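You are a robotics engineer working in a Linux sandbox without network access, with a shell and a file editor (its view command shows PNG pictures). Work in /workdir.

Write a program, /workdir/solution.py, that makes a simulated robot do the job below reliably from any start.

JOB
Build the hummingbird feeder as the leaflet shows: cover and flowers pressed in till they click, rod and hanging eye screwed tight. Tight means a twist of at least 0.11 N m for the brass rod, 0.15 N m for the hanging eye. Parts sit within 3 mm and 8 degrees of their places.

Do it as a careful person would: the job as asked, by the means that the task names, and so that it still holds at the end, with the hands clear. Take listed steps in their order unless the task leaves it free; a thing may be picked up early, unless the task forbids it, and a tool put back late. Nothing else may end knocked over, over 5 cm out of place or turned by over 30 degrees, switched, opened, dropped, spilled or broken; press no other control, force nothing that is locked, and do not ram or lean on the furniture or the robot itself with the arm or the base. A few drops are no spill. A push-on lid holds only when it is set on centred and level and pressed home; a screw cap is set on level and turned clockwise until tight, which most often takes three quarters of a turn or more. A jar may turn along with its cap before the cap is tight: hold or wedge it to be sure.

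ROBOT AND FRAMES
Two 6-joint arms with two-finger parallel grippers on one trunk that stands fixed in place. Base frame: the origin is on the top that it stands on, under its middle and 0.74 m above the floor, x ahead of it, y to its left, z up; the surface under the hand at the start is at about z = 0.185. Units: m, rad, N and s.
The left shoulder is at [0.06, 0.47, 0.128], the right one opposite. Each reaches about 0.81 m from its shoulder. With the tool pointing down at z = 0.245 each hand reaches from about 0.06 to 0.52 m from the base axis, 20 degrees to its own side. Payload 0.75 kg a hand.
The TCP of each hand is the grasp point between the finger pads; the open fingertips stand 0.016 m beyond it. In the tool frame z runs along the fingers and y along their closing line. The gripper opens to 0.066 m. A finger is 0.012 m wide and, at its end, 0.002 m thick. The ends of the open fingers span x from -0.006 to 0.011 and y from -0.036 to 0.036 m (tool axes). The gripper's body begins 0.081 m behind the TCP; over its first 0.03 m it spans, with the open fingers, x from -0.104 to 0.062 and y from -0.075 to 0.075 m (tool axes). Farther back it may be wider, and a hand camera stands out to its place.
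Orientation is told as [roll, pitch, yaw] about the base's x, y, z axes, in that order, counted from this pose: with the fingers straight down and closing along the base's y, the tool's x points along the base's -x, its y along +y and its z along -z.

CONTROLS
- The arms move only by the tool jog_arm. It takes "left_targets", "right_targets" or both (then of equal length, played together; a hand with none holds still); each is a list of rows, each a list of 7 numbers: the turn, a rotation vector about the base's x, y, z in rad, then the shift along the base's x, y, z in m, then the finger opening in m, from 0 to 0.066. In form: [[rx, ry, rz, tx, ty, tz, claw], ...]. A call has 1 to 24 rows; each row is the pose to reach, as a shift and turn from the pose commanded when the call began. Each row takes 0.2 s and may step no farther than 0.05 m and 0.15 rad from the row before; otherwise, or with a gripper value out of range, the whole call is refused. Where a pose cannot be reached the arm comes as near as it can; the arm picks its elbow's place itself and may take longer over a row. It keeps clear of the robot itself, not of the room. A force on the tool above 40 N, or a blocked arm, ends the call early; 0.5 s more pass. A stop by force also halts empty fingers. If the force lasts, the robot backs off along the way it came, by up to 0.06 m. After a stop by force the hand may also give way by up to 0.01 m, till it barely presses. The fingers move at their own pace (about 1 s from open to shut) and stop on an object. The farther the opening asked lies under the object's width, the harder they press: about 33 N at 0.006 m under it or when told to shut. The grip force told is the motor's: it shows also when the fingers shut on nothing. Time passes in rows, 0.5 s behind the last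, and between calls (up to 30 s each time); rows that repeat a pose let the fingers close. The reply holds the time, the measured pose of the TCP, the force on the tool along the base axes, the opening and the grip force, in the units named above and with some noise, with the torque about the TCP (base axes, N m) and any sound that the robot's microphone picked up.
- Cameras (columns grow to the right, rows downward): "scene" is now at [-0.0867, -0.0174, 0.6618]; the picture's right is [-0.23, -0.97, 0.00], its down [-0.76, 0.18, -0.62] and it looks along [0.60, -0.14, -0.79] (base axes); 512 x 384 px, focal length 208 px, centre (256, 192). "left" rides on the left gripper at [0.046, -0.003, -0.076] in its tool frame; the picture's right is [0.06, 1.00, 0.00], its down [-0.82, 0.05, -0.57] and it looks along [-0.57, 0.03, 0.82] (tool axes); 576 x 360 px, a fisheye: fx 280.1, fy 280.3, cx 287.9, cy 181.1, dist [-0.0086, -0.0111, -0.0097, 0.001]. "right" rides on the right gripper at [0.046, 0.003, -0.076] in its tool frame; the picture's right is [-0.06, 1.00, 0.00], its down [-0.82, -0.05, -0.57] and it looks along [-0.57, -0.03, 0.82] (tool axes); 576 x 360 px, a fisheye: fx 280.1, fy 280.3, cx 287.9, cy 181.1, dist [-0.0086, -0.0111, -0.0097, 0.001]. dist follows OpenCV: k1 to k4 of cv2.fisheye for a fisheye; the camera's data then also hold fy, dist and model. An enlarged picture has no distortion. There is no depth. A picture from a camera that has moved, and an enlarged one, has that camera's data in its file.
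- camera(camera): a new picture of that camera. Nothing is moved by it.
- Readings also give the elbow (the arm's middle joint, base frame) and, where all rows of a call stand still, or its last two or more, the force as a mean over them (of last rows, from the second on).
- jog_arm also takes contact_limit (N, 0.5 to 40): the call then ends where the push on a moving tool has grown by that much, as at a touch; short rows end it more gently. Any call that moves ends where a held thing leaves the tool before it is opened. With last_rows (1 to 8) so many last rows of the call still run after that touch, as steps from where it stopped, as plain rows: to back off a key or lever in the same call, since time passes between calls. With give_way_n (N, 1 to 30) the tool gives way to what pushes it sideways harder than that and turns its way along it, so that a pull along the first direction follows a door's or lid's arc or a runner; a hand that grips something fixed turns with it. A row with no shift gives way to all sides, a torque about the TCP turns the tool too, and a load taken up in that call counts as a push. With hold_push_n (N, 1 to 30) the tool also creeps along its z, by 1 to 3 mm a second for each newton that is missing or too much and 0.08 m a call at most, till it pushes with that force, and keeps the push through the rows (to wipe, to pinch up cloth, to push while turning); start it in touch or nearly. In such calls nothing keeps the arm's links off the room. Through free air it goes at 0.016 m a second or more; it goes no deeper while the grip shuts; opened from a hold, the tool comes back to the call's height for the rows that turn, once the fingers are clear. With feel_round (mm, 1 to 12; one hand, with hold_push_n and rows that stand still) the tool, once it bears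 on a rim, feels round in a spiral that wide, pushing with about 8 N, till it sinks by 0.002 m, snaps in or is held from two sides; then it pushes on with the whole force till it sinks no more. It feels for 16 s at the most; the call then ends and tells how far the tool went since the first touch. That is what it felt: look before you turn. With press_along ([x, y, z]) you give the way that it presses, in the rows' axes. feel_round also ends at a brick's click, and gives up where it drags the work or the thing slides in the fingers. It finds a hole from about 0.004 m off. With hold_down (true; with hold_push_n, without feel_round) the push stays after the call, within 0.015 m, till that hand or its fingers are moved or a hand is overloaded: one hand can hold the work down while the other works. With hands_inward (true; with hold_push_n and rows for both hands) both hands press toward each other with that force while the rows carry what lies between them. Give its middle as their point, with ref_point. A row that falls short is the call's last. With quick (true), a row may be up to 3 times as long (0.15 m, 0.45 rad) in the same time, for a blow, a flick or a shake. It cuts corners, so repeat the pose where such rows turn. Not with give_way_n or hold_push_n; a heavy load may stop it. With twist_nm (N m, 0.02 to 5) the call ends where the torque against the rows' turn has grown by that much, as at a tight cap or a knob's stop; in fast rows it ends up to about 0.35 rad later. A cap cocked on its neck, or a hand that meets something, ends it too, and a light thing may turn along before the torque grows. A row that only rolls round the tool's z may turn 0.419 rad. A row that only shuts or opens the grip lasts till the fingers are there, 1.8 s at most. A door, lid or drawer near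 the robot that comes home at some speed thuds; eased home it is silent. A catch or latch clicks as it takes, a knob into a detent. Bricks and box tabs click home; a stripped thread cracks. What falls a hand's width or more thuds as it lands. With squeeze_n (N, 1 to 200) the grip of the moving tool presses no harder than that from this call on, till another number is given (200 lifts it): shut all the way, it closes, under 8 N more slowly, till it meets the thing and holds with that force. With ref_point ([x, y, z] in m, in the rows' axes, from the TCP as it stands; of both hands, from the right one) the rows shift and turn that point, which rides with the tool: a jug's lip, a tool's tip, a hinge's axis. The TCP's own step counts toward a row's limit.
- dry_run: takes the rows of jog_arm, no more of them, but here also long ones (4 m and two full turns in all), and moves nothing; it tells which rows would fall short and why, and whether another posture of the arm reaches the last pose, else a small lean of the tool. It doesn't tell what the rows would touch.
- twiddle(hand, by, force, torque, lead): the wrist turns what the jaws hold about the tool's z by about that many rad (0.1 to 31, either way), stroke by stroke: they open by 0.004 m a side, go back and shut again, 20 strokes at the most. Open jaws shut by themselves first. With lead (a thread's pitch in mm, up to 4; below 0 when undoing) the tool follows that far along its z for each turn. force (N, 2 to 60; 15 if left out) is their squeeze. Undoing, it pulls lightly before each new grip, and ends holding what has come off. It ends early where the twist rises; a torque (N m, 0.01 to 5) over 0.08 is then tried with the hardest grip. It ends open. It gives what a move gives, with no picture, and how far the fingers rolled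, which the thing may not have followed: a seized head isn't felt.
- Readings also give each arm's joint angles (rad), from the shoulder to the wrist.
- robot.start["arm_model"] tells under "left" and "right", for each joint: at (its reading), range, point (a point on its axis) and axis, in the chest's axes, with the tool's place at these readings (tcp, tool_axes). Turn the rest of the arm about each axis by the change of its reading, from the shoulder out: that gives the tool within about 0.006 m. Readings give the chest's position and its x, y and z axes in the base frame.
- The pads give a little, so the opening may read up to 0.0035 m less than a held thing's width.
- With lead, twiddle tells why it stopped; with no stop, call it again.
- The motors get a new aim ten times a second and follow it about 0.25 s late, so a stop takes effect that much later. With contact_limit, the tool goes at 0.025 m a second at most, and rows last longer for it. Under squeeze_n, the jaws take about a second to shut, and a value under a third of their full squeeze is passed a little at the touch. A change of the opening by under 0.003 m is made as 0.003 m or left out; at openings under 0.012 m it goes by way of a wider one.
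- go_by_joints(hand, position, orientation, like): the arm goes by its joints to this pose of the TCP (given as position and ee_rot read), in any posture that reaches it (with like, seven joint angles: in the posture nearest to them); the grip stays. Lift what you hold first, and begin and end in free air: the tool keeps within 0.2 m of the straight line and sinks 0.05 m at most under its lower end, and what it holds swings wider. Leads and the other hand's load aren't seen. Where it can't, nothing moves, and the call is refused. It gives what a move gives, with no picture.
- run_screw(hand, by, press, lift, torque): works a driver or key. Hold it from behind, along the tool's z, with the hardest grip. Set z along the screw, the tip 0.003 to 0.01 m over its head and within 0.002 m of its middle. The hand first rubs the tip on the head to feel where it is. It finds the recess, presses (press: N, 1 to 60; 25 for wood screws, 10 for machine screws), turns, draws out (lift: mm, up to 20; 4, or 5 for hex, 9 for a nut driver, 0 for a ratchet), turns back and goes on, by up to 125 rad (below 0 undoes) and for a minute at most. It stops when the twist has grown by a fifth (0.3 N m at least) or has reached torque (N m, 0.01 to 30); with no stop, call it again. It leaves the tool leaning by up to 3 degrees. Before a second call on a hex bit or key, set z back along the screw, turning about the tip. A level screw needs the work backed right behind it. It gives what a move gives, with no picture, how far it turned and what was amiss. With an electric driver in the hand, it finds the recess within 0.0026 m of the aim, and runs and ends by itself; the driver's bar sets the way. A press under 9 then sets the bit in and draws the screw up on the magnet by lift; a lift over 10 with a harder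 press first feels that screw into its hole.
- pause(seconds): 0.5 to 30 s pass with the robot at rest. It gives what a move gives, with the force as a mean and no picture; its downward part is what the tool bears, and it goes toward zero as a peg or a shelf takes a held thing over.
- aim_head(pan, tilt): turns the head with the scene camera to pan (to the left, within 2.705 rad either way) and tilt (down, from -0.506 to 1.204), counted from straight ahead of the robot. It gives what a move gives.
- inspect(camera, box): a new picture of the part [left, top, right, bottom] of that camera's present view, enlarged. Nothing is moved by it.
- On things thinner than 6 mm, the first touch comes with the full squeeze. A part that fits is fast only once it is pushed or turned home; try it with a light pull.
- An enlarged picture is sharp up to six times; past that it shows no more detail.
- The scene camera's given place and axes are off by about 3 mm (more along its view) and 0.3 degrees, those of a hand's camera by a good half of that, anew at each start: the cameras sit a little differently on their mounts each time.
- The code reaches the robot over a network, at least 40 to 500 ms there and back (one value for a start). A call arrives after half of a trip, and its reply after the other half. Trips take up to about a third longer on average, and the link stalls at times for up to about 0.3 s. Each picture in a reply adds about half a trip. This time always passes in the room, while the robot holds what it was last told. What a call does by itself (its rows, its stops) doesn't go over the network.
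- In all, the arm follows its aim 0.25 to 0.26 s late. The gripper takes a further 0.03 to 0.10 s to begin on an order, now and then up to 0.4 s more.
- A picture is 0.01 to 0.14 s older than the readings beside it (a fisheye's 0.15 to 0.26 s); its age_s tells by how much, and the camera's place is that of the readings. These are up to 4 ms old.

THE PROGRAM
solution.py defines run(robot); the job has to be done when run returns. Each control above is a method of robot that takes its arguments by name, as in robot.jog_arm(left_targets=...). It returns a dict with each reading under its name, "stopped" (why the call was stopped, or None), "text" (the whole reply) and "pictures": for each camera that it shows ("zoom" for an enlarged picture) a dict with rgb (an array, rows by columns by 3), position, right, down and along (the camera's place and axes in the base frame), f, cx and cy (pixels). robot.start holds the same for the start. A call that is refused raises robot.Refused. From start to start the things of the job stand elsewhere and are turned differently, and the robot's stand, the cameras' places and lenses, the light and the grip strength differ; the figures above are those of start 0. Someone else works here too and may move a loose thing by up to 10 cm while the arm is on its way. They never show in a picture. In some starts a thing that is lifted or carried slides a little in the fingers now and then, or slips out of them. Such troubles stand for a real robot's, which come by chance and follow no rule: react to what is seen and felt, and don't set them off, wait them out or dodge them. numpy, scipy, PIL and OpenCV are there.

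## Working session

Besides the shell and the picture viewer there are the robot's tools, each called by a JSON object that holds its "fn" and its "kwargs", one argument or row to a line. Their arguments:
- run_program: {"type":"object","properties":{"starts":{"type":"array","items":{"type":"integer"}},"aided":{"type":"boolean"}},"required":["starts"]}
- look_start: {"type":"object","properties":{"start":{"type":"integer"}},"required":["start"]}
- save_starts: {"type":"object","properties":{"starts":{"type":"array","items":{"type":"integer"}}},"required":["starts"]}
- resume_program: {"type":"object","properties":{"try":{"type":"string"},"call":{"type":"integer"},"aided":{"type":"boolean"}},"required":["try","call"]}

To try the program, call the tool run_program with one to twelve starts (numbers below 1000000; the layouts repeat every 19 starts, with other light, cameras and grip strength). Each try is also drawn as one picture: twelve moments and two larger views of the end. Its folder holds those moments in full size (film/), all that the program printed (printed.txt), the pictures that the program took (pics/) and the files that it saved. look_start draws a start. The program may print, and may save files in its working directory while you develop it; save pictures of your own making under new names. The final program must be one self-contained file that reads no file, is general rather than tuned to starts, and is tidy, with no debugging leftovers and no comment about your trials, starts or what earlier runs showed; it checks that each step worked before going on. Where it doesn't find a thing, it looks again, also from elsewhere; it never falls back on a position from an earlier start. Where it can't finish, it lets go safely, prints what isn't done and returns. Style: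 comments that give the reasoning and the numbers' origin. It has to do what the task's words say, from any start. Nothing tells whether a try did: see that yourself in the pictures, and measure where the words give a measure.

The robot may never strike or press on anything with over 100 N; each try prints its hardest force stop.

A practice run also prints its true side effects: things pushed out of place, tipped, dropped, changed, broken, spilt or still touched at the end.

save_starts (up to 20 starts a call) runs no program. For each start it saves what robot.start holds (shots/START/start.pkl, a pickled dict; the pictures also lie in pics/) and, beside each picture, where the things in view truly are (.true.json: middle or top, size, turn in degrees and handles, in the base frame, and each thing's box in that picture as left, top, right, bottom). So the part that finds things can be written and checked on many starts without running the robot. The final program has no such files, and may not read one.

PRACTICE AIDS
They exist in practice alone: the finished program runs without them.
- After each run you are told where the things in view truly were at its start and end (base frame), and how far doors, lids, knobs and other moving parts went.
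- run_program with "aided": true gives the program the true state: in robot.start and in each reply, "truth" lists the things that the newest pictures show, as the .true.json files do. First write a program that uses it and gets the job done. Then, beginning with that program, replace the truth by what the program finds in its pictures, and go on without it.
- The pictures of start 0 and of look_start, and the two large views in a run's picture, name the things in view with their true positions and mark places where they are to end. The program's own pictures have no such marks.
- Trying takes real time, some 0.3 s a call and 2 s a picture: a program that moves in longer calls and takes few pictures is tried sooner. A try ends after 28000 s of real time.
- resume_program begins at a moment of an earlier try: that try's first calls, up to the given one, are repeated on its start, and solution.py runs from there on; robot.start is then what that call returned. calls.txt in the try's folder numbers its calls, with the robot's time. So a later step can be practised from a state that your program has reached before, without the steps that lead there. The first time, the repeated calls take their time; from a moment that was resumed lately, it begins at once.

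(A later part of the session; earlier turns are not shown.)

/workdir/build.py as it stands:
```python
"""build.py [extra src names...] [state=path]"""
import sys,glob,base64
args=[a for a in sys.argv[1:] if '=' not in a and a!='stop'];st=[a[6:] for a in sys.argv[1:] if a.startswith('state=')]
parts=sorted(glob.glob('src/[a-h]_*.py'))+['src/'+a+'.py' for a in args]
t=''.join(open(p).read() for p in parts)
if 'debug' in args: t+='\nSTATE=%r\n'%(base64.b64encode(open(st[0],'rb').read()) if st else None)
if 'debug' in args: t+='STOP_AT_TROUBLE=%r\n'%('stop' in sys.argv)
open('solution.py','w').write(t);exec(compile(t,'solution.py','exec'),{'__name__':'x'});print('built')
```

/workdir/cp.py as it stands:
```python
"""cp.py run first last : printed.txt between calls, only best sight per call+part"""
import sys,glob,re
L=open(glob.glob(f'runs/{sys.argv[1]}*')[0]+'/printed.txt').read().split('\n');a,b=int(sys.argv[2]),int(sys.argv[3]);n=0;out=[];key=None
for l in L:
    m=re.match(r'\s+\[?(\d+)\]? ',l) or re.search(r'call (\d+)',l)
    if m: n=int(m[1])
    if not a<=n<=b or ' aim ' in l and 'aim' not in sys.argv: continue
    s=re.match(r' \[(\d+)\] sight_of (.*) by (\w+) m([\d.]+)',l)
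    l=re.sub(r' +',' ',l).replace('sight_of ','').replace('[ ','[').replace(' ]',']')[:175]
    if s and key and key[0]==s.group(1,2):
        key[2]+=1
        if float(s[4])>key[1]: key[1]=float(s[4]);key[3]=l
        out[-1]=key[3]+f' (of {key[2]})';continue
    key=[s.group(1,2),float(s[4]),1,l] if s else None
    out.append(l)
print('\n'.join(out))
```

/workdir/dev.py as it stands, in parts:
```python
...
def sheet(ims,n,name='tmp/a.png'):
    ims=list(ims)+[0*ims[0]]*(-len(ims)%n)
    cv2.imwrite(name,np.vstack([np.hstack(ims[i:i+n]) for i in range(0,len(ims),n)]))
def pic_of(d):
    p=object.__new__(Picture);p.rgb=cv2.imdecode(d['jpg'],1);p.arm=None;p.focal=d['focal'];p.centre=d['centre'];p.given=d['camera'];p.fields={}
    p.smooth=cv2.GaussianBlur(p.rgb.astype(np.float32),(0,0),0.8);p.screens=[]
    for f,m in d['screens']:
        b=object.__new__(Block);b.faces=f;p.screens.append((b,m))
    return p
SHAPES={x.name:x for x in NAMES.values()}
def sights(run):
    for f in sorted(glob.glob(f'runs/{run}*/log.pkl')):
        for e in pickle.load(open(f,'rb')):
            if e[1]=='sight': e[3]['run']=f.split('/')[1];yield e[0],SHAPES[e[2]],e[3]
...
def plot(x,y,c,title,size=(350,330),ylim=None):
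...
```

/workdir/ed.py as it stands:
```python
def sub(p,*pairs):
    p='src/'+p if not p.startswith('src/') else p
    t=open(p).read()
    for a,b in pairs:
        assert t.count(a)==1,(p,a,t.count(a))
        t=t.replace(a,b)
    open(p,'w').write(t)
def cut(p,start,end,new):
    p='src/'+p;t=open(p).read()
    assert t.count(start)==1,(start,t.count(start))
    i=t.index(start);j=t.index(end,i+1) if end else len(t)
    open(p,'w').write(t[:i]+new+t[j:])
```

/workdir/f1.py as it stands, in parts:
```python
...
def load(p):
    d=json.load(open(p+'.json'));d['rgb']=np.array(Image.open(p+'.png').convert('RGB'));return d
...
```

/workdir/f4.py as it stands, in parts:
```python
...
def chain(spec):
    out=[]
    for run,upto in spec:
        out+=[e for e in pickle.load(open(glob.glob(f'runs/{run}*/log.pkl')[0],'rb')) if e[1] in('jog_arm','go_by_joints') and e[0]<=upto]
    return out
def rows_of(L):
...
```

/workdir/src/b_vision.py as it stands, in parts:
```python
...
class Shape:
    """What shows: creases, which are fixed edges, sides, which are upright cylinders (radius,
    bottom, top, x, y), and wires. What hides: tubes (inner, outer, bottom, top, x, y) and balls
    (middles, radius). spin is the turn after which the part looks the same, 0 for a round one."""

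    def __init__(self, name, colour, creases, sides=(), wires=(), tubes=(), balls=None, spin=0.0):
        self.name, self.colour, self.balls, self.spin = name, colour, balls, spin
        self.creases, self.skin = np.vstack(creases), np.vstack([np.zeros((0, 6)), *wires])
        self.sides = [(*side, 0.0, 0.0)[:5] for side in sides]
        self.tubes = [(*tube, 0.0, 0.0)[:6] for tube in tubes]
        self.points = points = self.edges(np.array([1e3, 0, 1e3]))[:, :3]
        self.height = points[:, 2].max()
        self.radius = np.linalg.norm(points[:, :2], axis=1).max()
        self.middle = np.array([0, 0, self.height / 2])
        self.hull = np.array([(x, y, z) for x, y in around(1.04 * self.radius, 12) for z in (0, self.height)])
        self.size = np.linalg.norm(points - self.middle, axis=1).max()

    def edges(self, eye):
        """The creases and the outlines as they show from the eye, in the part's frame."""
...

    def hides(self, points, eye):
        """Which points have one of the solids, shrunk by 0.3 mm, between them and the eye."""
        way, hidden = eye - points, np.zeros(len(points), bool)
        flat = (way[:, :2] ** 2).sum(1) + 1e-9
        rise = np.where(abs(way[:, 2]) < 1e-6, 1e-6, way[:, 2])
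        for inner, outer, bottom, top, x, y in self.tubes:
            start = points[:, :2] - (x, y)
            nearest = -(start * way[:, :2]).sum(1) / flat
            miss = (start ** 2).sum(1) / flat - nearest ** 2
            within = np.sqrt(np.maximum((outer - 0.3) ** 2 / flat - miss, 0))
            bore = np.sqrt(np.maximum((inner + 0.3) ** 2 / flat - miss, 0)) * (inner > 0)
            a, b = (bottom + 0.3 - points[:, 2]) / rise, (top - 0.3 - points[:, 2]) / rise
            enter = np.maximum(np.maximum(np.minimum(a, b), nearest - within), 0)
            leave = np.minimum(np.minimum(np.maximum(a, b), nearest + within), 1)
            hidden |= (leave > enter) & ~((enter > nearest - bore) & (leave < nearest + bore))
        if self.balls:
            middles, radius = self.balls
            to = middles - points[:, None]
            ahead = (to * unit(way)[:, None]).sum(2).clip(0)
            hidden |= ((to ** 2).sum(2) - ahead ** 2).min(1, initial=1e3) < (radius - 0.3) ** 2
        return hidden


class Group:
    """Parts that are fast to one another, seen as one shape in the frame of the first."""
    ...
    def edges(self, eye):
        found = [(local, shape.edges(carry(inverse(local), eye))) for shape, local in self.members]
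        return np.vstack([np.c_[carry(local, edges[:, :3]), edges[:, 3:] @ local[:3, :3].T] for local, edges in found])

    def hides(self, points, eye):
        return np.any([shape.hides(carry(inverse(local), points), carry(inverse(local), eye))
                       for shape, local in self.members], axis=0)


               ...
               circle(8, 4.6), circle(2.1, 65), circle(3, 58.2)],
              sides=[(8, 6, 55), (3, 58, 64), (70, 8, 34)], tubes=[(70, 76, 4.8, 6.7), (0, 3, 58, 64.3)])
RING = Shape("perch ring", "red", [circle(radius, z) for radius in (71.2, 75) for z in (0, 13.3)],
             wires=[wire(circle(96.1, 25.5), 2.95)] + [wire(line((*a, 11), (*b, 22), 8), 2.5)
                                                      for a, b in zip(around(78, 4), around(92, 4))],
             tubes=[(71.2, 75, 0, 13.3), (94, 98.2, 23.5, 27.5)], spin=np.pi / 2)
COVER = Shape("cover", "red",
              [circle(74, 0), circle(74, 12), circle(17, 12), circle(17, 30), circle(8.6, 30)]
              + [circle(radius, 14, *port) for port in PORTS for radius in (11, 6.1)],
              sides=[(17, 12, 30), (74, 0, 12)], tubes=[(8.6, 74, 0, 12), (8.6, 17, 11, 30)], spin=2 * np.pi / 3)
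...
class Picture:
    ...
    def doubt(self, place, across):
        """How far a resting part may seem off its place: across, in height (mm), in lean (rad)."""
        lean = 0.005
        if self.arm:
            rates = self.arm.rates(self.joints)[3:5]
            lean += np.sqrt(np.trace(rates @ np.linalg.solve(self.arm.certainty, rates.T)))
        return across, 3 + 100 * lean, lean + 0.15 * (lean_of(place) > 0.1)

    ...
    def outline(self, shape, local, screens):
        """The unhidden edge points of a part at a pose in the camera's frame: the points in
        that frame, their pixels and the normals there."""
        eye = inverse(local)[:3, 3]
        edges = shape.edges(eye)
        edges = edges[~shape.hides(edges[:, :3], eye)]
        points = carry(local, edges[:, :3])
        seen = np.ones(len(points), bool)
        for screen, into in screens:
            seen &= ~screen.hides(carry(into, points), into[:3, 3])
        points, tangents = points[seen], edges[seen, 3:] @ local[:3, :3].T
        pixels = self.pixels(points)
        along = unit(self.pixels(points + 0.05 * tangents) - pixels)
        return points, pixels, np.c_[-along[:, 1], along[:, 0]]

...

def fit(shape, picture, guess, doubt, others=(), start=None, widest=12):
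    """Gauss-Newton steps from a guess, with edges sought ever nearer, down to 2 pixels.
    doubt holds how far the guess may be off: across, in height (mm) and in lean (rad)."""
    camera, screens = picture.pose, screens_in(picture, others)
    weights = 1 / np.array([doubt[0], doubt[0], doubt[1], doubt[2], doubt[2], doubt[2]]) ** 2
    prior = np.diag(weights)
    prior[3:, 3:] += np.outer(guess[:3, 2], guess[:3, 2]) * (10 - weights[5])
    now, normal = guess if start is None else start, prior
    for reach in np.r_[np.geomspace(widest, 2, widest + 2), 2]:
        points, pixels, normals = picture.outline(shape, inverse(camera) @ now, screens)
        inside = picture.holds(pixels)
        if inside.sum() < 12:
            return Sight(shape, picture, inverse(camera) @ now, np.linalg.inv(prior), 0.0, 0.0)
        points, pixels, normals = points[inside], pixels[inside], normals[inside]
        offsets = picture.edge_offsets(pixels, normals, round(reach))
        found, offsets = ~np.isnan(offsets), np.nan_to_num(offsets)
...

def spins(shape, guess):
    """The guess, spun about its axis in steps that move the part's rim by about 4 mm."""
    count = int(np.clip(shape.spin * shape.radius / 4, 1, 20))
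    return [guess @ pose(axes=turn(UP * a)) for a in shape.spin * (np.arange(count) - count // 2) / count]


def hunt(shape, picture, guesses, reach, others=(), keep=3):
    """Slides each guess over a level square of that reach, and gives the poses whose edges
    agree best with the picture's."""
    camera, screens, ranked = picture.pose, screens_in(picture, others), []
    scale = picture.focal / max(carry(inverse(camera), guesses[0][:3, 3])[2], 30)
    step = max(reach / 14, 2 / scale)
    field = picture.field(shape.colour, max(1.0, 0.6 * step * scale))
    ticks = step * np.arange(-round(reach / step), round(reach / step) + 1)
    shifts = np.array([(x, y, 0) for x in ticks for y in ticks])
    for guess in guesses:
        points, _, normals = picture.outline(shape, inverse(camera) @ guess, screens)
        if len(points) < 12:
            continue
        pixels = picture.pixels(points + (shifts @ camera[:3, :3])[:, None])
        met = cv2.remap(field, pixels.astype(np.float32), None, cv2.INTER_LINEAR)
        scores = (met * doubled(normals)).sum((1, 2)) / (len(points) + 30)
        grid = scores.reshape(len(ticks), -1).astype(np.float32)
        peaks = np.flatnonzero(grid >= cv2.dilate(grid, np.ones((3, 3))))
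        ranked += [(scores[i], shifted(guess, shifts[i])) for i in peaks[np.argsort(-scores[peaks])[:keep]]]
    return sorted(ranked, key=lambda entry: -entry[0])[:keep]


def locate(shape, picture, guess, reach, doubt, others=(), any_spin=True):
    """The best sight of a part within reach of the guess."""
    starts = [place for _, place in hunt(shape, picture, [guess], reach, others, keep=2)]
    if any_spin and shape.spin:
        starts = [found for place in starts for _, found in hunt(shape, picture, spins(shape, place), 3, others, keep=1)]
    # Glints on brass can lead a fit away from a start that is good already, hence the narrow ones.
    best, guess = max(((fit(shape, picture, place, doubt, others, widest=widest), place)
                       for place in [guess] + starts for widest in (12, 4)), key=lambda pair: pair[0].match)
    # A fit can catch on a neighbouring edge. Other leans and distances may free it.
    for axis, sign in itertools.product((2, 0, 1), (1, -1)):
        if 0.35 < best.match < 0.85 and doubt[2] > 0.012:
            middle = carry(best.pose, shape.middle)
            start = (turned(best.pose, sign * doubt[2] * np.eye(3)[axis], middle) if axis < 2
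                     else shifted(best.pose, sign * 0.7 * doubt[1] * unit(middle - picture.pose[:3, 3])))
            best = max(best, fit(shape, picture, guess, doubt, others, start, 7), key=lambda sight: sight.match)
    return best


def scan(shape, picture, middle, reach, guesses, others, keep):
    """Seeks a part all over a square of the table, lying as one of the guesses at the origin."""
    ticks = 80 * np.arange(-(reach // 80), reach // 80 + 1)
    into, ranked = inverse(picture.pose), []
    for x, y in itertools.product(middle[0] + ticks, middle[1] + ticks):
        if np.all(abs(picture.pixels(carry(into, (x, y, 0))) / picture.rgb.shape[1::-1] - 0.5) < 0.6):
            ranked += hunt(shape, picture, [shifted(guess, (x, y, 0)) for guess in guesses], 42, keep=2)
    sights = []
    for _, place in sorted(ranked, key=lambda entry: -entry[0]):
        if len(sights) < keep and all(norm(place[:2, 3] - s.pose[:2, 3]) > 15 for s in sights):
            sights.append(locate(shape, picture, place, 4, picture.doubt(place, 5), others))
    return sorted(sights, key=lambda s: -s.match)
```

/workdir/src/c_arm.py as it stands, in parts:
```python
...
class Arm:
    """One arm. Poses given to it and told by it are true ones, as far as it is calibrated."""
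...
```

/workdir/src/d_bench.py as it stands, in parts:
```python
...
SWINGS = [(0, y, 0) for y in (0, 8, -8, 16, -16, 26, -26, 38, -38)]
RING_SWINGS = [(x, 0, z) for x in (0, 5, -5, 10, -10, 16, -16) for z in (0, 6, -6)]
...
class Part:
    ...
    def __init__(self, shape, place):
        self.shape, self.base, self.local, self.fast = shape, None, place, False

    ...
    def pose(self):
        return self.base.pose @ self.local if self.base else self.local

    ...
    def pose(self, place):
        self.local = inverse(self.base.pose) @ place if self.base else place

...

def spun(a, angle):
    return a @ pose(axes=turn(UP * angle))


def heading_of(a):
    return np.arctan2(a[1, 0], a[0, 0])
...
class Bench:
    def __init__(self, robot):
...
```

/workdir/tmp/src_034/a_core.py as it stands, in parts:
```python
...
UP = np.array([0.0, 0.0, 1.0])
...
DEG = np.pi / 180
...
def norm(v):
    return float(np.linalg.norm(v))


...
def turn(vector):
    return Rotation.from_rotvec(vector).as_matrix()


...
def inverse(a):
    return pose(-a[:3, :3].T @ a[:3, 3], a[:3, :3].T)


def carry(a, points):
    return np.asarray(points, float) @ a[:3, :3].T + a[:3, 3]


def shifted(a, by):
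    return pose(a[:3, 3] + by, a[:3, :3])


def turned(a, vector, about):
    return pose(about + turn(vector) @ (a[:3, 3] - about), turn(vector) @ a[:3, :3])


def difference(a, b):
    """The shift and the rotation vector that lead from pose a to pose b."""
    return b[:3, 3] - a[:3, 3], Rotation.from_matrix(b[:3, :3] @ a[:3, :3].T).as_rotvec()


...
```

```bash
cd /workdir; cat f4.py | head -60
```

```text
from dev import *
import sys
class R0: pass
r=R0();r.start=pickle.load(open(glob.glob('shots/*/start.pkl')[0],'rb'))
arms={s:Arm(r,s) for s in ('left','right')}
def chain(spec):
    out=[]
    for run,upto in spec:
        out+=[e for e in pickle.load(open(glob.glob(f'runs/{run}*/log.pkl')[0],'rb')) if e[1] in('jog_arm','go_by_joints') and e[0]<=upto]
    return out
def rows_of(L):
    cmd={};D=[];prev={}
    for n,name,k,rep in L:
        side=k.get('hand') or ('left' if 'left_targets' in k else 'right');a=arms[side]
        a.take(rep)
        if name=='go_by_joints':
            cmd[side]=pose(np.array(k['position'])*1000,Rotation.from_euler('xyz',k['orientation']).as_matrix()@FINGERS_DOWN)
        else:
            row=k[side+'_targets'][-1];c=cmd[side]
            cmd[side]=pose(c[:3,3]+1000*np.array(row[3:6]),turn(np.array(row[:3]))@c[:3,:3])
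            if rep['stopped']: cmd[side]=a.forward(a.joints)
        q=a.joints
        if side in prev: D.append((n,side,q,q-prev[side],a.backward(cmd[side])-q,a.force.copy(),a.width))
        prev[side]=q
    return D
if __name__=='__main__':
    D=rows_of(chain([('027',73),('030',247),('031',999)]))
    ims=[]
    for i,side in enumerate(('left','right')):
        for j in range(5):
            S=[d for d in D if d[1]==side and abs(d[3][j])>0.003 and d[5][2]<10]
            x=[306*np.cos(d[2][1])+300*np.cos(d[2][1]-d[2][2]) for d in S]
            ims.append(plot(x,[1000*d[4][j] for d in S],[d[3][j]>0 for d in S],f'{side} {j}'))
    sheet(ims,5)
```

```bash
cd /workdir; cat > i3.py <<'E'
from f4 import *
for run in ('038_start0','038_start1','040_start0','040_start2','040_start3','040_start4','040_start9','040_start11'):
    D=rows_of(chain([(run+'/'*0,9999)])) if run!='038_start1' else None
    if not D: continue
    for side in ('left','right'):
        out=[]
        for j in range(6):
            S=[d for d in D if d[1]==side and abs(d[3][j])>0.004 and d[5][2]<9 and abs(d[4]).max()<0.08]
            if len(S)<8: continue
            sc=np.array([max(306*np.cos(d[2][1])+300*np.cos(d[2][1]-d[2][2]),200)/500 if j==1 else 1 for d in S])
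            y=np.array([1000*d[4][j] for d in S])/sc;w=np.array([d[3][j]>0 for d in S])
            if w.all() or not w.any(): continue
            u,v=np.median(y[w]),np.median(y[~w]);res=np.r_[y[w]-u,y[~w]-v]
            out.append('%5.1f±%4.1f(%.1f)'%((u+v)/2,(u-v)/2,1.48*np.median(abs(res))))
        print(run[:12].ljust(12),side[0],' '.join(out))
E
python3 i3.py
```

```text
038_start0   l   1.1± 3.2(1.3)  26.7±20.5(5.3)  -5.8± 4.3(7.9)  -1.3± 0.5(3.5)  -1.7± 0.9(6.2)   1.4± 2.8(2.9)
038_start0   r  -1.9± 2.1(2.4)  27.6±22.1(5.2)  -5.9± 6.1(5.0)   0.6± 2.6(3.7)  -0.8± 1.1(1.2)
040_start0   l   0.8± 1.9(1.6)  26.6±23.1(3.4)  -6.3± 5.1(7.5)  -1.9± 0.3(3.2)  -1.4± 3.1(4.7)   1.1± 0.3(4.8)
040_start0   r  -0.3± 2.2(1.8)  26.1±20.6(4.7)  -5.2± 6.1(5.1)   0.7±-0.3(1.6)  -0.0± 2.1(4.0)  -0.2± 2.7(3.7)
040_start2   l   0.4± 3.1(1.5)  25.3±18.9(4.0)  -4.9± 6.7(5.5)   0.3± 0.4(3.7)  -2.1± 0.4(4.6)  -0.8± 0.9(3.2)
040_start2   r   0.6± 2.2(2.3)  25.7±20.8(5.3)  -5.3± 4.5(6.3)   1.2± 0.5(2.2)  -0.7± 1.2(4.9)  -0.2± 2.5(4.6)
040_start3   l  19.9±15.1(22.9)  -8.1± 4.9(9.4)  -0.2± 4.9(7.3)  -0.8± 0.3(2.2)
040_start3   r   0.4± 2.0(2.8)  24.9±20.7(6.2)  -5.7± 5.0(5.9)   0.3± 0.3(3.1)  -0.7± 2.0(5.2)  -0.5± 2.6(3.3)
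040_start4   l  -0.1± 2.2(2.9)  23.0±23.2(5.1)  -6.4± 7.9(3.5)  -0.1± 0.3(2.2)  -0.7± 2.1(2.5)  -1.8± 0.1(5.6)
040_start4   r  -0.4± 1.9(2.7)  22.7±23.5(6.1)  -5.6± 6.4(2.8)   1.2±-1.4(2.0)  -0.5± 3.0(3.4)  -0.5± 0.5(4.9)
040_start9   l   0.4± 2.8(2.7)  24.4±18.8(4.6)  -6.8± 4.1(8.6)  -1.0± 0.4(3.2)   0.0± 1.6(6.6)  -0.2± 2.2(2.5)
040_start9   r  -0.0± 2.0(2.7)  25.8±22.0(5.6)  -6.6± 6.9(4.8)   0.8±-1.1(2.8)  -0.7± 2.9(3.7)  -0.5± 2.9(3.9)
040_start11  l   1.8± 2.3(1.7)  25.9±20.9(4.8)  -5.3± 3.6(9.6)  -0.4±-0.4(3.2)  -2.2± 1.3(5.6)   1.7± 0.3(4.9)
040_start11  r   0.5± 0.7(1.8)  25.3±20.0(4.9)  -6.0± 4.7(5.2)   0.6±-1.4(2.6)  -0.5± 0.6(4.2)  -1.6± 2.1(4.9)
```

```bash
cd /workdir; cat > i4.py <<'E'
from f4 import *
D=[]
for run in ('038_start0','040_start0','040_start2','040_start4','040_start9','040_start11'):
    D+=rows_of(chain([(run,9999)]))
ims=[]
for j,lim in ((1,.06),(2,.06),(0,.03),(4,.03),(3,.03)):
    S=[d for d in D if 0.0003<abs(d[3][j])<lim and d[5][2]<9 and abs(d[4]).max()<0.08]
    sc=np.array([max(306*np.cos(d[2][1])+300*np.cos(d[2][1]-d[2][2]),200)/500 if j==1 else 1 for d in S])
    ims.append(plot([1000*d[3][j] for d in S],np.array([1000*d[4][j] for d in S])/sc,[abs(d[3][2])>.004 for d in S],f'lag vs dq {j}',(600,420),(-15,65) if j==1 else (-25,15) if j==2 else (-12,12)))
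S=[d for d in D if 0.004<abs(d[3][1]) and d[5][2]<9 and abs(d[4]).max()<0.08]
ims.append(plot([306*np.cos(d[2][1])+300*np.cos(d[2][1]-d[2][2]) for d in S],[1000*d[4][1] for d in S],[abs(d[3][1])<.02 for d in S],'shoulder vs reach, red small',(600,420),(-15,65)))
sheet(ims,3)
E
python3 i4.py
```

```text
(no output)
```

View /workdir/tmp/a.png

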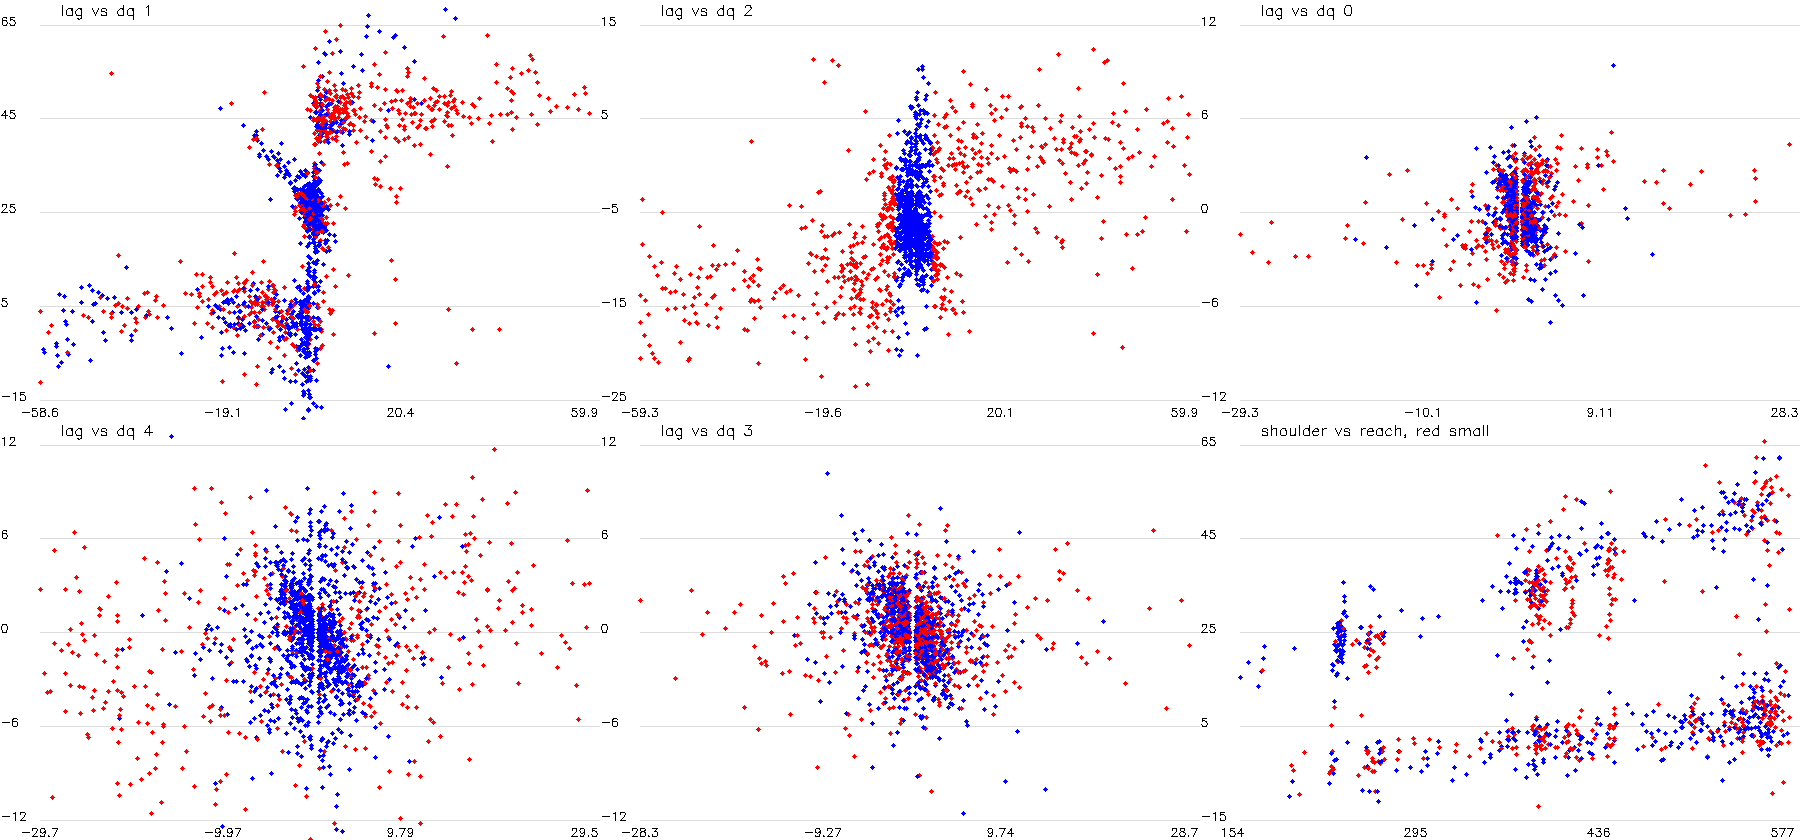

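```bash
cd /workdir; grep -n "^## 1[23]" runs/040_start0/printed.txt runs/040_start4/printed.txt runs/040_start9/printed.txt;  python3 cp.py 040_start0 $(grep -m1 "^## 12" runs/040_start0/printed.txt | sed 's/.*call \([0-9]*\).*/\1/') $(grep -m1 "^## 13" runs/040_start0/printed.txt | sed 's/.*call \([0-9]*\).*/\1/') | cut -c1-170; python3 cp.py 040_start9 442 481 | cut -c1-170
```

```text
runs/040_start0/printed.txt:211:## 12 put on the moat cup call 417 t 722.6
runs/040_start0/printed.txt:246:## 12 put on the moat cup call 491 t 831.7
runs/040_start0/printed.txt:256:## 13 set the eye on call 504 t 853.1
runs/040_start4/printed.txt:178:## 12 put on the moat cup call 337 t 560.0
runs/040_start4/printed.txt:206:## 13 set the eye on call 386 t 625.0
runs/040_start9/printed.txt:221:## 12 put on the moat cup call 442 t 749.0
runs/040_start9/printed.txt:225:## 12 put on the moat cup call 456 t 770.4
runs/040_start9/printed.txt:241:## 13 set the eye on call 481 t 805.8
== 11 at call 417
## 12 put on the moat cup call 417 t 722.6
 [421] moat cup by right m0.96 s1.00 at [580.9 -264.9 4.9] moved [-12.8 6.5 3.4] [0. 0.1 -0.]
 [424] moat cup by right m0.95 s1.00 at [580.7 -264.9 4.5] moved [-0.2 0. -0.4] [-0. 0.1 0.]
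 428 grasp r tilt0 [580.6 -265. 30.5] [-0.1 -0.2] F [-14. -5. -0.] Tz 0.03 roll 0.103 w 45.4 | 584 -265 5 y91.0 t0
 [430] moat cup by right m0.94 s0.93 at [581.1 -265. 36.7] moved [-0.7 0.2 -0.4] [0.2 0. 0.]
 [433] moat cup by right m0.94 s0.93 at [412.3 -329. 178.4] moved [-0.1 0. 0.] [0.1 0.1 0.]
 [433] cover by right m0.81 s0.64 at [414.5 -328.6 33.9] moved [-0.2 -0.5 0.3] [0. 0.3 0.2]
 435 bring r tilt0 [415. -327.6 183.4] [-0.1 -0.] F [-7. -3. 2.] Tz -0.03 roll -0.063 w 45.4 | 417 -326 157 y101.0 t0 | 417 -327 6 y-108.0 t0
 [437] moat cup by right m0.93 s0.93 at [415.4 -327.6 157.5] moved [-0. 0. 0.] [0.1 0.1 0.]
 [441] moat cup by right m0.95 s0.93 at [412.6 -328.5 179.7] moved [-0. 0. 0.] [0.1 0. 0.]
 [441] cover by right m0.79 s0.65 at [414.8 -328.6 33.8] moved [0.3 0. -0.2] [-0. 0.3 0.]
 447 bring r tilt1 [413.3 -329. 192.1] [0.7 -0.2] F [-15. -6. 9.] Tz 0.0 roll -0.066 w 45.4 | 415 -327 166 y101.0 t1 | 418 -327 4 y-108.0 t0
 [449] moat cup by right m0.94 s0.93 at [414.2 -328.4 166.3] moved [-0. 0. 0.] [0.1 0. 0.]
 [453] moat cup by right m0.97 s0.93 at [413.2 -329.4 179.3] moved [-0. 0. 0.1] [0.2 -0.2 0.]
 [453] cover by right m0.81 s0.64 at [415.2 -328.6 33.7] moved [0.4 0.1 -0.1] [-0.1 0.3 0.]
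 459 bring r tilt0 [416.6 -328. 183.6] [0.2 0.1] F [-10. -4. 2.] Tz -0.04 roll -0.067 w 45.4 | 419 -326 157 y101.0 t0 | 418 -327 6 y-108.0 t0
 [461] moat cup by right m0.95 s0.93 at [416.7 -327.7 157.8] moved [0. 0. 0.1] [0.1 -0.1 0.]
 [465] moat cup by right m0.93 s0.93 at [413.5 -328.9 178.5] moved [-0. 0. 0.1] [0.1 -0.1 0.]
 [465] cover by right m0.80 s0.64 at [415.6 -328.4 33.9] moved [0.4 0.2 0.3] [0. 0.3 -0.]
 470 bring r tilt1 [414.4 -326.9 192.4] [1. 0.8] F [-7. -3. 14.] Tz 0.05 roll -0.070 w 45.4 | 417 -325 166 y101.0 t2 | 418 -327 4 y-108.0 t0
 [472] moat cup by right m0.93 s0.93 at [415.7 -326.1 166.8] moved [0. 0. 0.1] [0.1 -0.1 0.]
 [476] moat cup by right m0.95 s0.93 at [413.8 -328.1 178.2] moved [-0. 0. 0.1] [0.1 -0.1 0.]
 [476] cover by right m0.80 s0.65 at [415.9 -328.1 33.7] moved [0.3 0.3 -0.2] [-0.1 0.4 0.]
 480 bring r tilt1 [416.7 -328.9 183.6] [0.3 -0.6] F [-13. -6. 0.] Tz 0.03 roll -0.068 w 45.4 | 419 -327 157 y101.0 t1 | 419 -327 6 y-108.0 t0
 [482] moat cup by right m0.94 s0.93 at [417.3 -328.6 157.7] moved [0. -0. 0.2] [0. -0.1 0.]
Trying to put on the moat cup: the moat cup doesn't go down.
!! recover None call 484
 [491] moat cup by right m0.93 s0.93 at [581.8 -264.3 36.4] moved [0. -0. 0.1] [-0. -0.1 0.]
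## 12 put on the moat cup call 491 t 831.7
 [494] moat cup by right m0.93 s0.93 at [413.9 -329.2 179.2] moved [-0.1 -0. 0.2] [0.1 -0. 0.]
 [494] cover by right m0.80 s0.63 at [416.2 -328. 33.8] moved [0.3 0.1 0.1] [-0.1 0.3 -0.]
 495 bring r tilt0 [414.9 -329.4 192.2] [0.3 -0.3] F [-18. -7. 8.] Tz 0.02 roll -0.064 w 45.4 | 417 -327 166 y100.0 t1 | 419 -326 4 y-108.0 t0
 [501] moat cup by right m0.94 s0.88 at [417. -327.5 135.] moved [0.1 0. 0.2] [0.1 -0.3 0.]
 501 insert r tilt1 [417.4 -326.9 160.6] [-0.7 -1.] F [-7. -4. -0.] Tz -0.01 roll -0.060 w 45.4 | 419 -326 135 y101.0 t1 | 419 -326 6 y-108.0 t0
 [504] moat cup by right m0.91 s0.96 at [417.1 -327.6 134.1] moved [0.2 -0.2 -0.8] [-0.1 0.1 0.]
 [504] cover by right m0.84 s0.53 at [417. -327.8 34.] moved [0.8 0.3 0.1] [0. 0.1 0.]
== 12 at call 504
## 13 set the eye on call 504 t 853.1
== 11 at call 442
## 12 put on the moat cup call 442 t 749.0
 [446] moat cup by right m0.03 s1.00 at [550.3 -208.1 -3.7] moved [-24.5 -13. -3.5] [0.2 -0.1 -0.1]
Trying to put on the moat cup: the moat cup isn't where it should be.
!! recover moat cup call 446
## 12 put on the moat cup call 456 t 770.4
 [459] moat cup by right m0.95 s0.96 at [541.6 -253. 3.] moved [-0.9 -0.5 3.9] [-0.2 -0.1 0.]
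 [462] moat cup by right m0.95 s1.00 at [541.1 -252.7 3.1] moved [-0.4 0.3 0.1] [-0.2 0.1 -0.1]
 466 grasp r tilt1 [540.9 -252.7 29.3] [0.3 -0.6] F [5. 2. -0.] Tz -0.06 roll 0.134 w 45.8 | 542 -253 5 y85.0 t0
 [468] moat cup by right m0.96 s0.91 at [540.9 -252.3 32.5] moved [-0.1 0.6 -0.3] [0.1 0. -0.]
 [471] moat cup by right m0.95 s0.91 at [407.4 -256.4 175.5] moved [-0. 0. 0.1] [0. -0. 0.]
 [471] cover by right m0.74 s0.64 at [407.6 -255.8 33.6] moved [-0.6 -1.4 1.8] [0.1 0. 0.]
 473 bring r tilt0 [408. -255.8 181.9] [0. -0.5] F [-7. -4. -0.] Tz -0.04 roll -0.083 w 45.8 | 409 -255 157 y104.0 t0 | 408 -255 6 y130.0 t0
 [478] moat cup by right m0.96 s0.88 at [408.6 -255.1 136.4] moved [-0. -0.1 0.1] [-0.2 -0. 0.]
 478 insert r tilt2 [409.5 -254.8 162.7] [-1.1 -1.1] F [-5. -2. 4.] Tz -0.04 roll -0.082 w 45.8 | 410 -254 138 y104.0 t2 | 409 -255 6 y130.0 t0
 [481] moat cup by right m0.92 s0.97 at [408.4 -255.7 132.2] moved [-0.2 -0.6 -4.2] [-0.2 0.1 -0.]
 [481] cover by right m0.77 s0.52 at [407.7 -255.8 32.3] moved [0.1 -0. -1.3] [-0.1 0.1 -0.]
== 12 at call 481
## 13 set the eye on call 481 t 805.8
```

```bash
cd /workdir; cp -r src src_040; cat > p1.py <<'E'
from ed import *
cut('b_vision.py','def spins(shape, guess):','def hunt(','''def ticks(span, step, most):
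    """0, and to either side of it up to so many values, about a step apart, within the span."""
    count = min(int(span / step), most)
    return np.arange(-count, count + 1) * span / (count + 0.5)


def spins(shape, guess):
    """The guess, spun all round in steps that move the part's rim by about 4 mm."""
    return [spun(guess, angle) for angle in ticks(shape.spin / 2, 4 / shape.radius, 12)]


def variations(shape, guess, heights, leans, twists=(0,)):
    middle = carry(guess, shape.middle)
    return [shifted(turned(spun(guess, twist), (x, y, 0), middle), UP * height)
            for height, x, y, twist in itertools.product(heights, leans, leans, twists)]


''')
sub('b_vision.py',('''    ticks = step * np.arange(-round(reach / step), round(reach / step) + 1)
    shifts = np.array([(x, y, 0) for x in ticks for y in ticks])
''','''    steps = step * np.arange(-round(reach / step), round(reach / step) + 1)
    shifts = np.array([(x, y, 0) for x in steps for y in steps])
'''),('scores.reshape(len(ticks), -1)','scores.reshape(len(steps), -1)'),
('''    ticks = 80 * np.arange(-(reach // 80), reach // 80 + 1)''','''    steps = 80 * np.arange(-(reach // 80), reach // 80 + 1)'''),
('middle[0] + ticks, middle[1] + ticks','middle[0] + steps, middle[1] + steps'),
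('locate(shape, picture, place, 4, picture','locate(shape, picture, [place], 4, picture'),
('''    def __init__(self, name, colour, creases, sides=(), wires=(), tubes=(), balls=None, spin=0.0):''',
'''    def __init__(self, name, colour, creases, sides=(), wires=(), tubes=(), veils=(), balls=None, spin=0.0):'''),
('''        self.tubes = [(*tube, 0.0, 0.0)[:6] for tube in tubes]
''','''        self.tubes, self.veils = ([(*tube, 0.0, 0.0)[:6] for tube in kind] for kind in (tubes, veils))
'''),
('''    def hides(self, points, eye):
        """Which points have''','''    def hides(self, points, eye, own=False):
        """Which points have'''),
('for inner, outer, bottom, top, x, y in self.tubes:','for inner, outer, bottom, top, x, y in self.tubes + ([] if own else self.veils):'),
('''    def hides(self, points, eye):
        return np.any([shape.hides(carry(inverse(local), points), carry(inverse(local), eye))''','''    def hides(self, points, eye, own=False):
        return np.any([shape.hides(carry(inverse(local), points), carry(inverse(local), eye), own)'''),
('edges[~shape.hides(edges[:, :3], eye)]','edges[~shape.hides(edges[:, :3], eye, own=True)]'),
('tubes=[(70, 76, 4.8, 6.7), (0, 3, 58, 64.3)])','tubes=[(70, 76, 4.8, 6.7), (0, 3, 58, 64.3)],\n              veils=[(66.4, 69, 0, 36.6)])'),
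('''    (middles, radius). spin is''','''    (middles, radius); veils are clear tubes, which only take the colour from other parts.
    spin is'''))
cut('b_vision.py','def locate(','def scan(','''def locate(shape, picture, guesses, reach, doubt, others=(), any_spin=True):
    """The best sight of a part within reach of one of the guesses."""
    guess, rim = guesses[0], 1 / shape.size
    guesses = [varied for guess in guesses
               for varied in variations(shape, guess, ticks(doubt[1], 4, 2), ticks(doubt[2], 3 * rim, 2))]
    starts = [place for _, place in hunt(shape, picture, guesses, reach, others, keep=2)]
    if any_spin and shape.spin:
        starts = [hunt(shape, picture, spins(shape, place), 3, others, keep=1)[0][1] for place in starts]
    # Glints on brass can lead a fit away from a start that is good already, hence the narrow ones.
    best = max((fit(shape, picture, place, doubt, others, widest) for place in [guess] + starts for widest in (12, 4)),
               key=lambda sight: sight.match)
    # A fit can catch on a neighbouring edge. A start some 2 mm further along may free it.
    while 0.25 < best.match < 0.85:
        near = variations(shape, best.pose, ticks(min(doubt[1], 3), 2, 1), ticks(min(doubt[2], 3 * rim), rim, 1),
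                          ticks(min(shape.spin, 3 / shape.radius), 1e-3, 1))
        before = best.match
        best = max([best] + [fit(shape, picture, place, doubt, others, 5)
                             for _, place in hunt(shape, picture, near, 3, others)], key=lambda sight: sight.match)
        if best.match < before + 0.03:
            break
    return best


''')
sub('b_vision.py',('def fit(shape, picture, guess, doubt, others=(), start=None, widest=12):','def fit(shape, picture, guess, doubt, others=(), widest=12):'),
('now, normal = guess if start is None else start, prior','now, normal = guess, prior'))
sub('d_bench.py',('''def spun(a, angle):
    return a @ pose(axes=turn(UP * angle))


''',''))
sub('a_core.py',('def difference(a, b):','''def spun(a, angle):
    return a @ pose(axes=turn(UP * angle))


def difference(a, b):'''))
E
python3 p1.py; python3 build.py; cat > bench.py <<'E'
"""bench.py runs.. : replay logged sights through the new locate"""
from dev import *
import sys,zlib,os
from multiprocessing import Pool
def members(run,n):
    best=None
    for f in glob.glob(f'runs/{run}/state_*.bin'):
        k,_,fl=pickle.loads(zlib.decompress(open(f,'rb').read()))
        if k<=n and (best is None or k>best[0]): best=k,fl
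    out=[];seen={}
    def walk(f):
        if f[0]=='obj':
            if f[2]=='Part' and f[3]['fast'][1]: out.append((SHAPES[f[3]['shape'][1]],f[3]['local'][1]))
            for v in f[3].values(): walk(v)
        elif f[0]=='list':
            for v in f[1]: walk(v)
    if best: walk(best[1])
    return out
def cases(pat):
    C={}
    for n,sh,d in sights(pat):
        k=d['run'],n,sh.name
        if k not in C: C[k]=dict(d,n=n,name=sh.name,count=0)
        c=C[k];c['count']+=1
        if d['match']>c['match']: c['match'],c['pose']=d['match'],d['pose']
    return list(C.values())
def one(d):
    sh=SHAPES[d['name']];p=pic_of(d);oth=[(SHAPES[a],b) for a,b in d['others']]
    m=members(d['run'],d['n']) if sh is COVER else []
    g=Group([(sh,np.eye(4))]+m) if m else sh
    held=tuple(d['doubt'])==(4,4,0.08);t=time.process_time()
    G=[d['guess']]
    if held:
        tool=d['camera']@inverse(MOUNT[d['side']]);grip=inverse(tool)@d['guess']
        si=locate(g,p,[d['guess']],4,(4,4,0.04),oth,False)
        if si.match<0.75:
            G=[shifted(tool@turned(grip,np.array(w)*DEG,12*UP),-UP*z) for w in (RING_SWINGS if sh is RING else SWINGS) for z in (0,4,8,-4)]
            si=max(si,locate(g,p,G,8,(4,3,0.03),oth,False),key=lambda s:s.match)
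    else: si=locate(g,p,G,d['reach'],d['doubt'],oth,d['reach'] in (25,12))
    return d['run'],d['n'],d['name'],held,d['side'],d['match'],si.match,si.pose[:3,3]-d['pose'][:3,3],np.degrees(difference(d['pose'],si.pose)[1]),time.process_time()-t
class R0: pass
r=R0();r.start=pickle.load(open('shots/1/start.pkl','rb'));MOUNT={s:Arm(r,s).mount for s in ('left','right')}
if __name__=='__main__':
    cv2.setNumThreads(1)
    C=sum([cases(a) for a in sys.argv[1:]],[])
    with Pool(2) as P: R=P.map(one,C,4)
    pickle.dump(R,open('tmp/bench.pkl','wb'))
    for r in R:
        if abs(r[6]-r[5])>0.07 or norm(r[7])>1.5: print(r[0][4:],r[1],r[2],'held'*r[3],r[4],'%.2f -> %.2f'%r[5:7],r[7].round(1),r[8].round(1),'%.1fs'%r[9])
    for nm in SHAPES:
        for h in (0,1):
            S=[r for r in R if r[2]==nm and r[3]==h]
            if S: print(nm,h,len(S),'old %.3f new %.3f  t %.1f max %.1f'%(np.mean([r[5] for r in S]),np.mean([r[6] for r in S]),np.mean([r[9] for r in S]),max(r[9] for r in S)))
E
export OMP_NUM_THREADS=1 OPENBLAS_NUM_THREADS=1; time python3 bench.py 040_start11 040_start3 040_start2
```

```text
built
start11 41 basin held right 0.41 -> 0.84 [-2.3 -2.8 -3.6] [-5.6  4.4 -0. ] 0.2s
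start11 55 basin  right 0.25 -> 0.31 [ 2.1  2.2 -3. ] [-0.  -0.5 -0.1] 0.2s
start11 90 perch ring held right 0.52 -> 0.80 [ 2.2 -3.2 -8.6] [-13.5  -8.7   1.1] 0.3s
start11 105 perch ring held right 0.58 -> 0.86 [-0.2  0.2 -0.3] [ 0.2  0.  -0. ] 0.2s
start11 108 perch ring  right 0.69 -> 0.86 [-0.   0.  -0.2] [ 0.2  0.1 -0.1] 0.1s
start11 115 perch ring  None 0.68 -> 0.79 [-0. -0. -0.] [ 0.  -0.   0.5] 0.2s
start11 402 cover  right 0.35 -> 0.58 [ 0.3  0.5 -0.9] [-0.   1.1 -1.5] 1.6s
start3 16 perch ring  right 0.53 -> 0.96 [-5.2  0.1  4.2] [-2.8 -1.9  0.4] 1.2s
start3 58 perch ring  right 0.28 -> 0.92 [ 8.4 -0.5 -7.2] [-2.8 -1.5  0.8] 1.3s
start3 82 perch ring held right 0.72 -> 0.85 [-1.   2.4 -2.3] [ 0.7 -0.5  0.6] 0.3s
start3 85 perch ring held right 0.25 -> 0.90 [ 0.8 -2.9 -9.8] [-6.8  1.5  4.3] 0.8s
start3 92 perch ring held right 0.58 -> 0.85 [-1.   2.  -1.3] [ 0.1 -0.4  0. ] 1.0s
start3 103 perch ring  right 0.52 -> 0.91 [-3.2 -1.2  3.5] [1.3 0.2 1.2] 0.8s
start3 106 perch ring  right 0.55 -> 0.86 [-3.1 -1.7  2.2] [-0.8 -1.5  0.7] 0.7s
start3 114 basin  right 0.14 -> 0.15 [-20.    6.4   2.7] [-0.2  0.8 -0.3] 0.2s
start3 140 perch ring held right 0.79 -> 0.89 [ 0.2 -0.3  0.3] [-0.2 -0.   1.3] 0.5s
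start3 153 perch ring held right 0.74 -> 0.72 [ 1.5 -1.2 -0.3] [-3.1 -4.  -0.7] 1.4s
start3 167 perch ring held right 0.72 -> 0.85 [-0.1  0.3 -0.2] [0.5 0.2 0.8] 0.7s
start3 201 perch ring  right 0.35 -> 0.95 [-0.9 -0.2  9.8] [-2.8 -2.4  1.3] 1.0s
start2 58 perch ring held right 0.72 -> 0.91 [-0.6  1.4 -1.4] [ 0.6 -0.3 -3. ] 0.2s
start2 66 perch ring held right 0.46 -> 0.83 [-0.1  0.2 -0.4] [0.3 0.3 0.2] 0.3s
start2 73 perch ring held right 0.77 -> 0.87 [ 0.  -0.3  0.5] [-0.2 -0.1 -3.8] 0.5s
start2 84 perch ring held right 0.54 -> 0.85 [-0.3  0.3 -0.3] [0.1 0.1 0.5] 0.4s
start2 91 perch ring held right 0.80 -> 0.88 [-0.   0.1 -0.1] [ 0.1 -0.  -3.1] 0.8s
start2 100 perch ring held right 0.49 -> 0.86 [ 0.  -0.  -0.1] [-0.1 -0.1 -9.4] 0.4s
start2 140 perch ring held right 0.53 -> 0.88 [ 0.  0. -0.] [-0.  -0.2 -0.1] 0.2s
start2 143 perch ring  right 0.74 -> 0.92 [ 0.1 -0.1 -0. ] [ 0.1  0.1 -0.1] 0.2s
start2 150 perch ring  None 0.71 -> 0.86 [ 0.1 -0.   0. ] [-0.  -0.   0.9] 0.2s
start2 312 brass rod  right 0.76 -> 0.84 [-0.2 -0.   0.5] [ 0.  -0.2 -0. ] 0.4s
basin 0 31 old 0.763 new 0.770  t 0.2 max 0.3
basin 1 8 old 0.782 new 0.842  t 0.2 max 0.3
perch ring 0 28 old 0.778 new 0.889  t 0.5 max 1.3
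perch ring 1 37 old 0.757 new 0.861  t 0.4 max 1.4
moat cup 0 6 old 0.943 new 0.943  t 0.2 max 0.2
moat cup 1 6 old 0.926 new 0.927  t 0.2 max 0.3
cover 0 75 old 0.756 new 0.763  t 1.1 max 1.8
cover 1 17 old 0.842 new 0.847  t 0.9 max 3.2
flower 0 12 old 0.895 new 0.895  t 0.2 max 0.4
flower 1 18 old 0.871 new 0.877  t 0.2 max 0.3
brass rod 0 4 old 0.820 new 0.843  t 0.3 max 0.4
brass rod 1 4 old 0.806 new 0.820  t 0.4 max 0.4
hanging eye 0 4 old 0.804 new 0.805  t 0.3 max 0.4
hanging eye 1 4 old 0.799 new 0.812  t 0.3 max 0.4
real	1m21.759s
user	2m40.012s
sys	0m0.394s
```

```bash
cd /workdir; export OMP_NUM_THREADS=1 OPENBLAS_NUM_THREADS=1; cp tmp/bench.pkl tmp/bench1.pkl; python3 bench.py 040_start0 040_start4 040_start9 038_start0 038_start2 038_start3 | grep -v "^[a-z ]* [01] [0-9]* old" | cut -c1-110; python3 - <<'E'
import pickle,numpy as np
R=pickle.load(open('tmp/bench.pkl','rb'))+pickle.load(open('tmp/bench1.pkl','rb'))
for nm in sorted({r[2] for r in R}):
    for h in (0,1):
        for head in (0,1):
            S=sorted([r for r in R if r[2]==nm and r[3]==h and (r[4] is None)==head],key=lambda r:r[6])
            if S: print(nm,'held'*h,'head'*head,len(S),' '.join('%.2f(%s:%d)'%(r[6],r[0][1:3]+'s'+r[0][9:],r[1]) for r in S[:5]),'median %.2f'%S[len(S)//2][6])
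E
```

```text
start0 16 perch ring  right 0.88 -> 0.97 [-0. -0.  0.] [ 0.  -0.2  3. ] 1.3s
start0 70 perch ring held right 0.70 -> 0.86 [-0.4  0.1 -0.4] [-0.   0.9 -6.4] 0.2s
start0 73 perch ring  right 0.77 -> 0.84 [0.6 0.  0.1] [-0.2  0.4 -1.4] 0.3s
start4 50 perch ring held right 0.57 -> 0.86 [-0.1  0.  -0.1] [ 0.1 -0.1 -0. ] 0.3s
start4 53 perch ring  right 0.72 -> 0.90 [ 0.   0.  -0.1] [ 0.   0.  -0.1] 0.2s
start9 148 perch ring held right 0.63 -> 0.86 [-0.2  0.2 -0.3] [ 0.3  0.1 -0.1] 0.2s
start9 151 perch ring  right 0.71 -> 0.87 [-0.  -0.1 -0.3] [ 0.   0.4 -0.1] 0.2s
start0 55 perch ring  right 0.68 -> 0.87 [ 0.1 -0.  -0.3] [-0.   0.3 -0.1] 0.2s
start2 91 perch ring  right 0.21 -> 0.43 [-1.7  1.4  8.2] [ 3.7 -1.6  0.5] 0.6s
start2 190 perch ring held left 0.39 -> 0.82 [-6.1  7.3  0.2] [-3.3 -2.7 -4.9] 0.9s
start2 194 perch ring held left 0.38 -> 0.79 [-6.5  5.6 -2.7] [-3.7 -1.8 -4.1] 0.9s
start3 54 perch ring held right 0.48 -> 0.84 [-3.3  4.4 -2.6] [ 0.1 -2.7  2.8] 0.7s
start3 60 perch ring held right 0.53 -> 0.86 [-2.   3.4 -1.8] [-0.2 -1.8  5. ] 0.7s
start3 62 perch ring held right 0.66 -> 0.84 [-3.1  2.2 -2.9] [ 1.2 -0.7  1.4] 0.5s
start3 64 perch ring held right 0.67 -> 0.84 [-3.2  2.4 -3.1] [ 1.3 -0.6  1.4] 0.5s
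start3 72 perch ring  right 0.42 -> 0.59 [2.5 0.4 9.3] [-0.5 -0.9  1. ] 0.5s
basin   69 0.15(40s3:114) 0.31(40s11:55) 0.52(40s2:148) 0.62(40s2:94) 0.64(40s2:132) median 0.88
basin held  18 0.78(40s11:51) 0.83(38s3:37) 0.84(38s3:39) 0.84(40s11:41) 0.84(40s3:46) median 0.85
brass rod   10 0.80(40s9:312) 0.81(40s11:337) 0.81(40s0:277) 0.82(40s11:334) 0.84(40s2:312) median 0.85
brass rod held  10 0.76(40s0:282) 0.78(40s11:345) 0.78(40s9:323) 0.79(40s11:342) 0.80(40s4:218) median 0.83
cover   200 0.51(40s11:355) 0.56(40s11:418) 0.56(40s11:462) 0.56(40s11:433) 0.58(40s11:402) median 0.81
cover held  38 0.64(40s9:302) 0.72(40s2:302) 0.73(40s9:299) 0.75(40s0:247) 0.75(40s4:199) median 0.89
flower   39 0.81(40s4:124) 0.83(40s2:181) 0.85(40s2:208) 0.85(40s2:239) 0.85(38s0:91) median 0.91
flower held  55 0.81(40s11:218) 0.81(40s9:279) 0.82(40s9:202) 0.82(40s9:273) 0.82(40s4:104) median 0.87
hanging eye   10 0.74(40s4:389) 0.75(40s11:519) 0.79(40s0:510) 0.80(40s2:489) 0.80(40s9:487) median 0.80
hanging eye held  10 0.67(40s4:403) 0.75(40s4:400) 0.78(40s11:530) 0.78(40s9:495) 0.79(40s9:492) median 0.81
moat cup   16 0.03(40s9:446) 0.89(40s11:516) 0.91(40s0:504) 0.92(40s9:481) 0.93(40s2:486) median 0.95
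moat cup held  31 0.90(40s11:513) 0.91(40s11:503) 0.93(40s0:437) 0.93(40s0:472) 0.93(40s11:500) median 0.95
perch ring   57 0.43(38s2:91) 0.59(38s3:72) 0.61(38s2:181) 0.67(38s2:183) 0.84(40s0:73) median 0.91
perch ring  head 13 0.71(40s11:158) 0.72(40s0:96) 0.75(38s0:73) 0.77(40s11:142) 0.78(38s0:60) median 0.78
perch ring held  58 0.72(40s3:153) 0.79(38s2:194) 0.79(40s0:59) 0.80(40s11:90) 0.82(40s2:76) median 0.86
```

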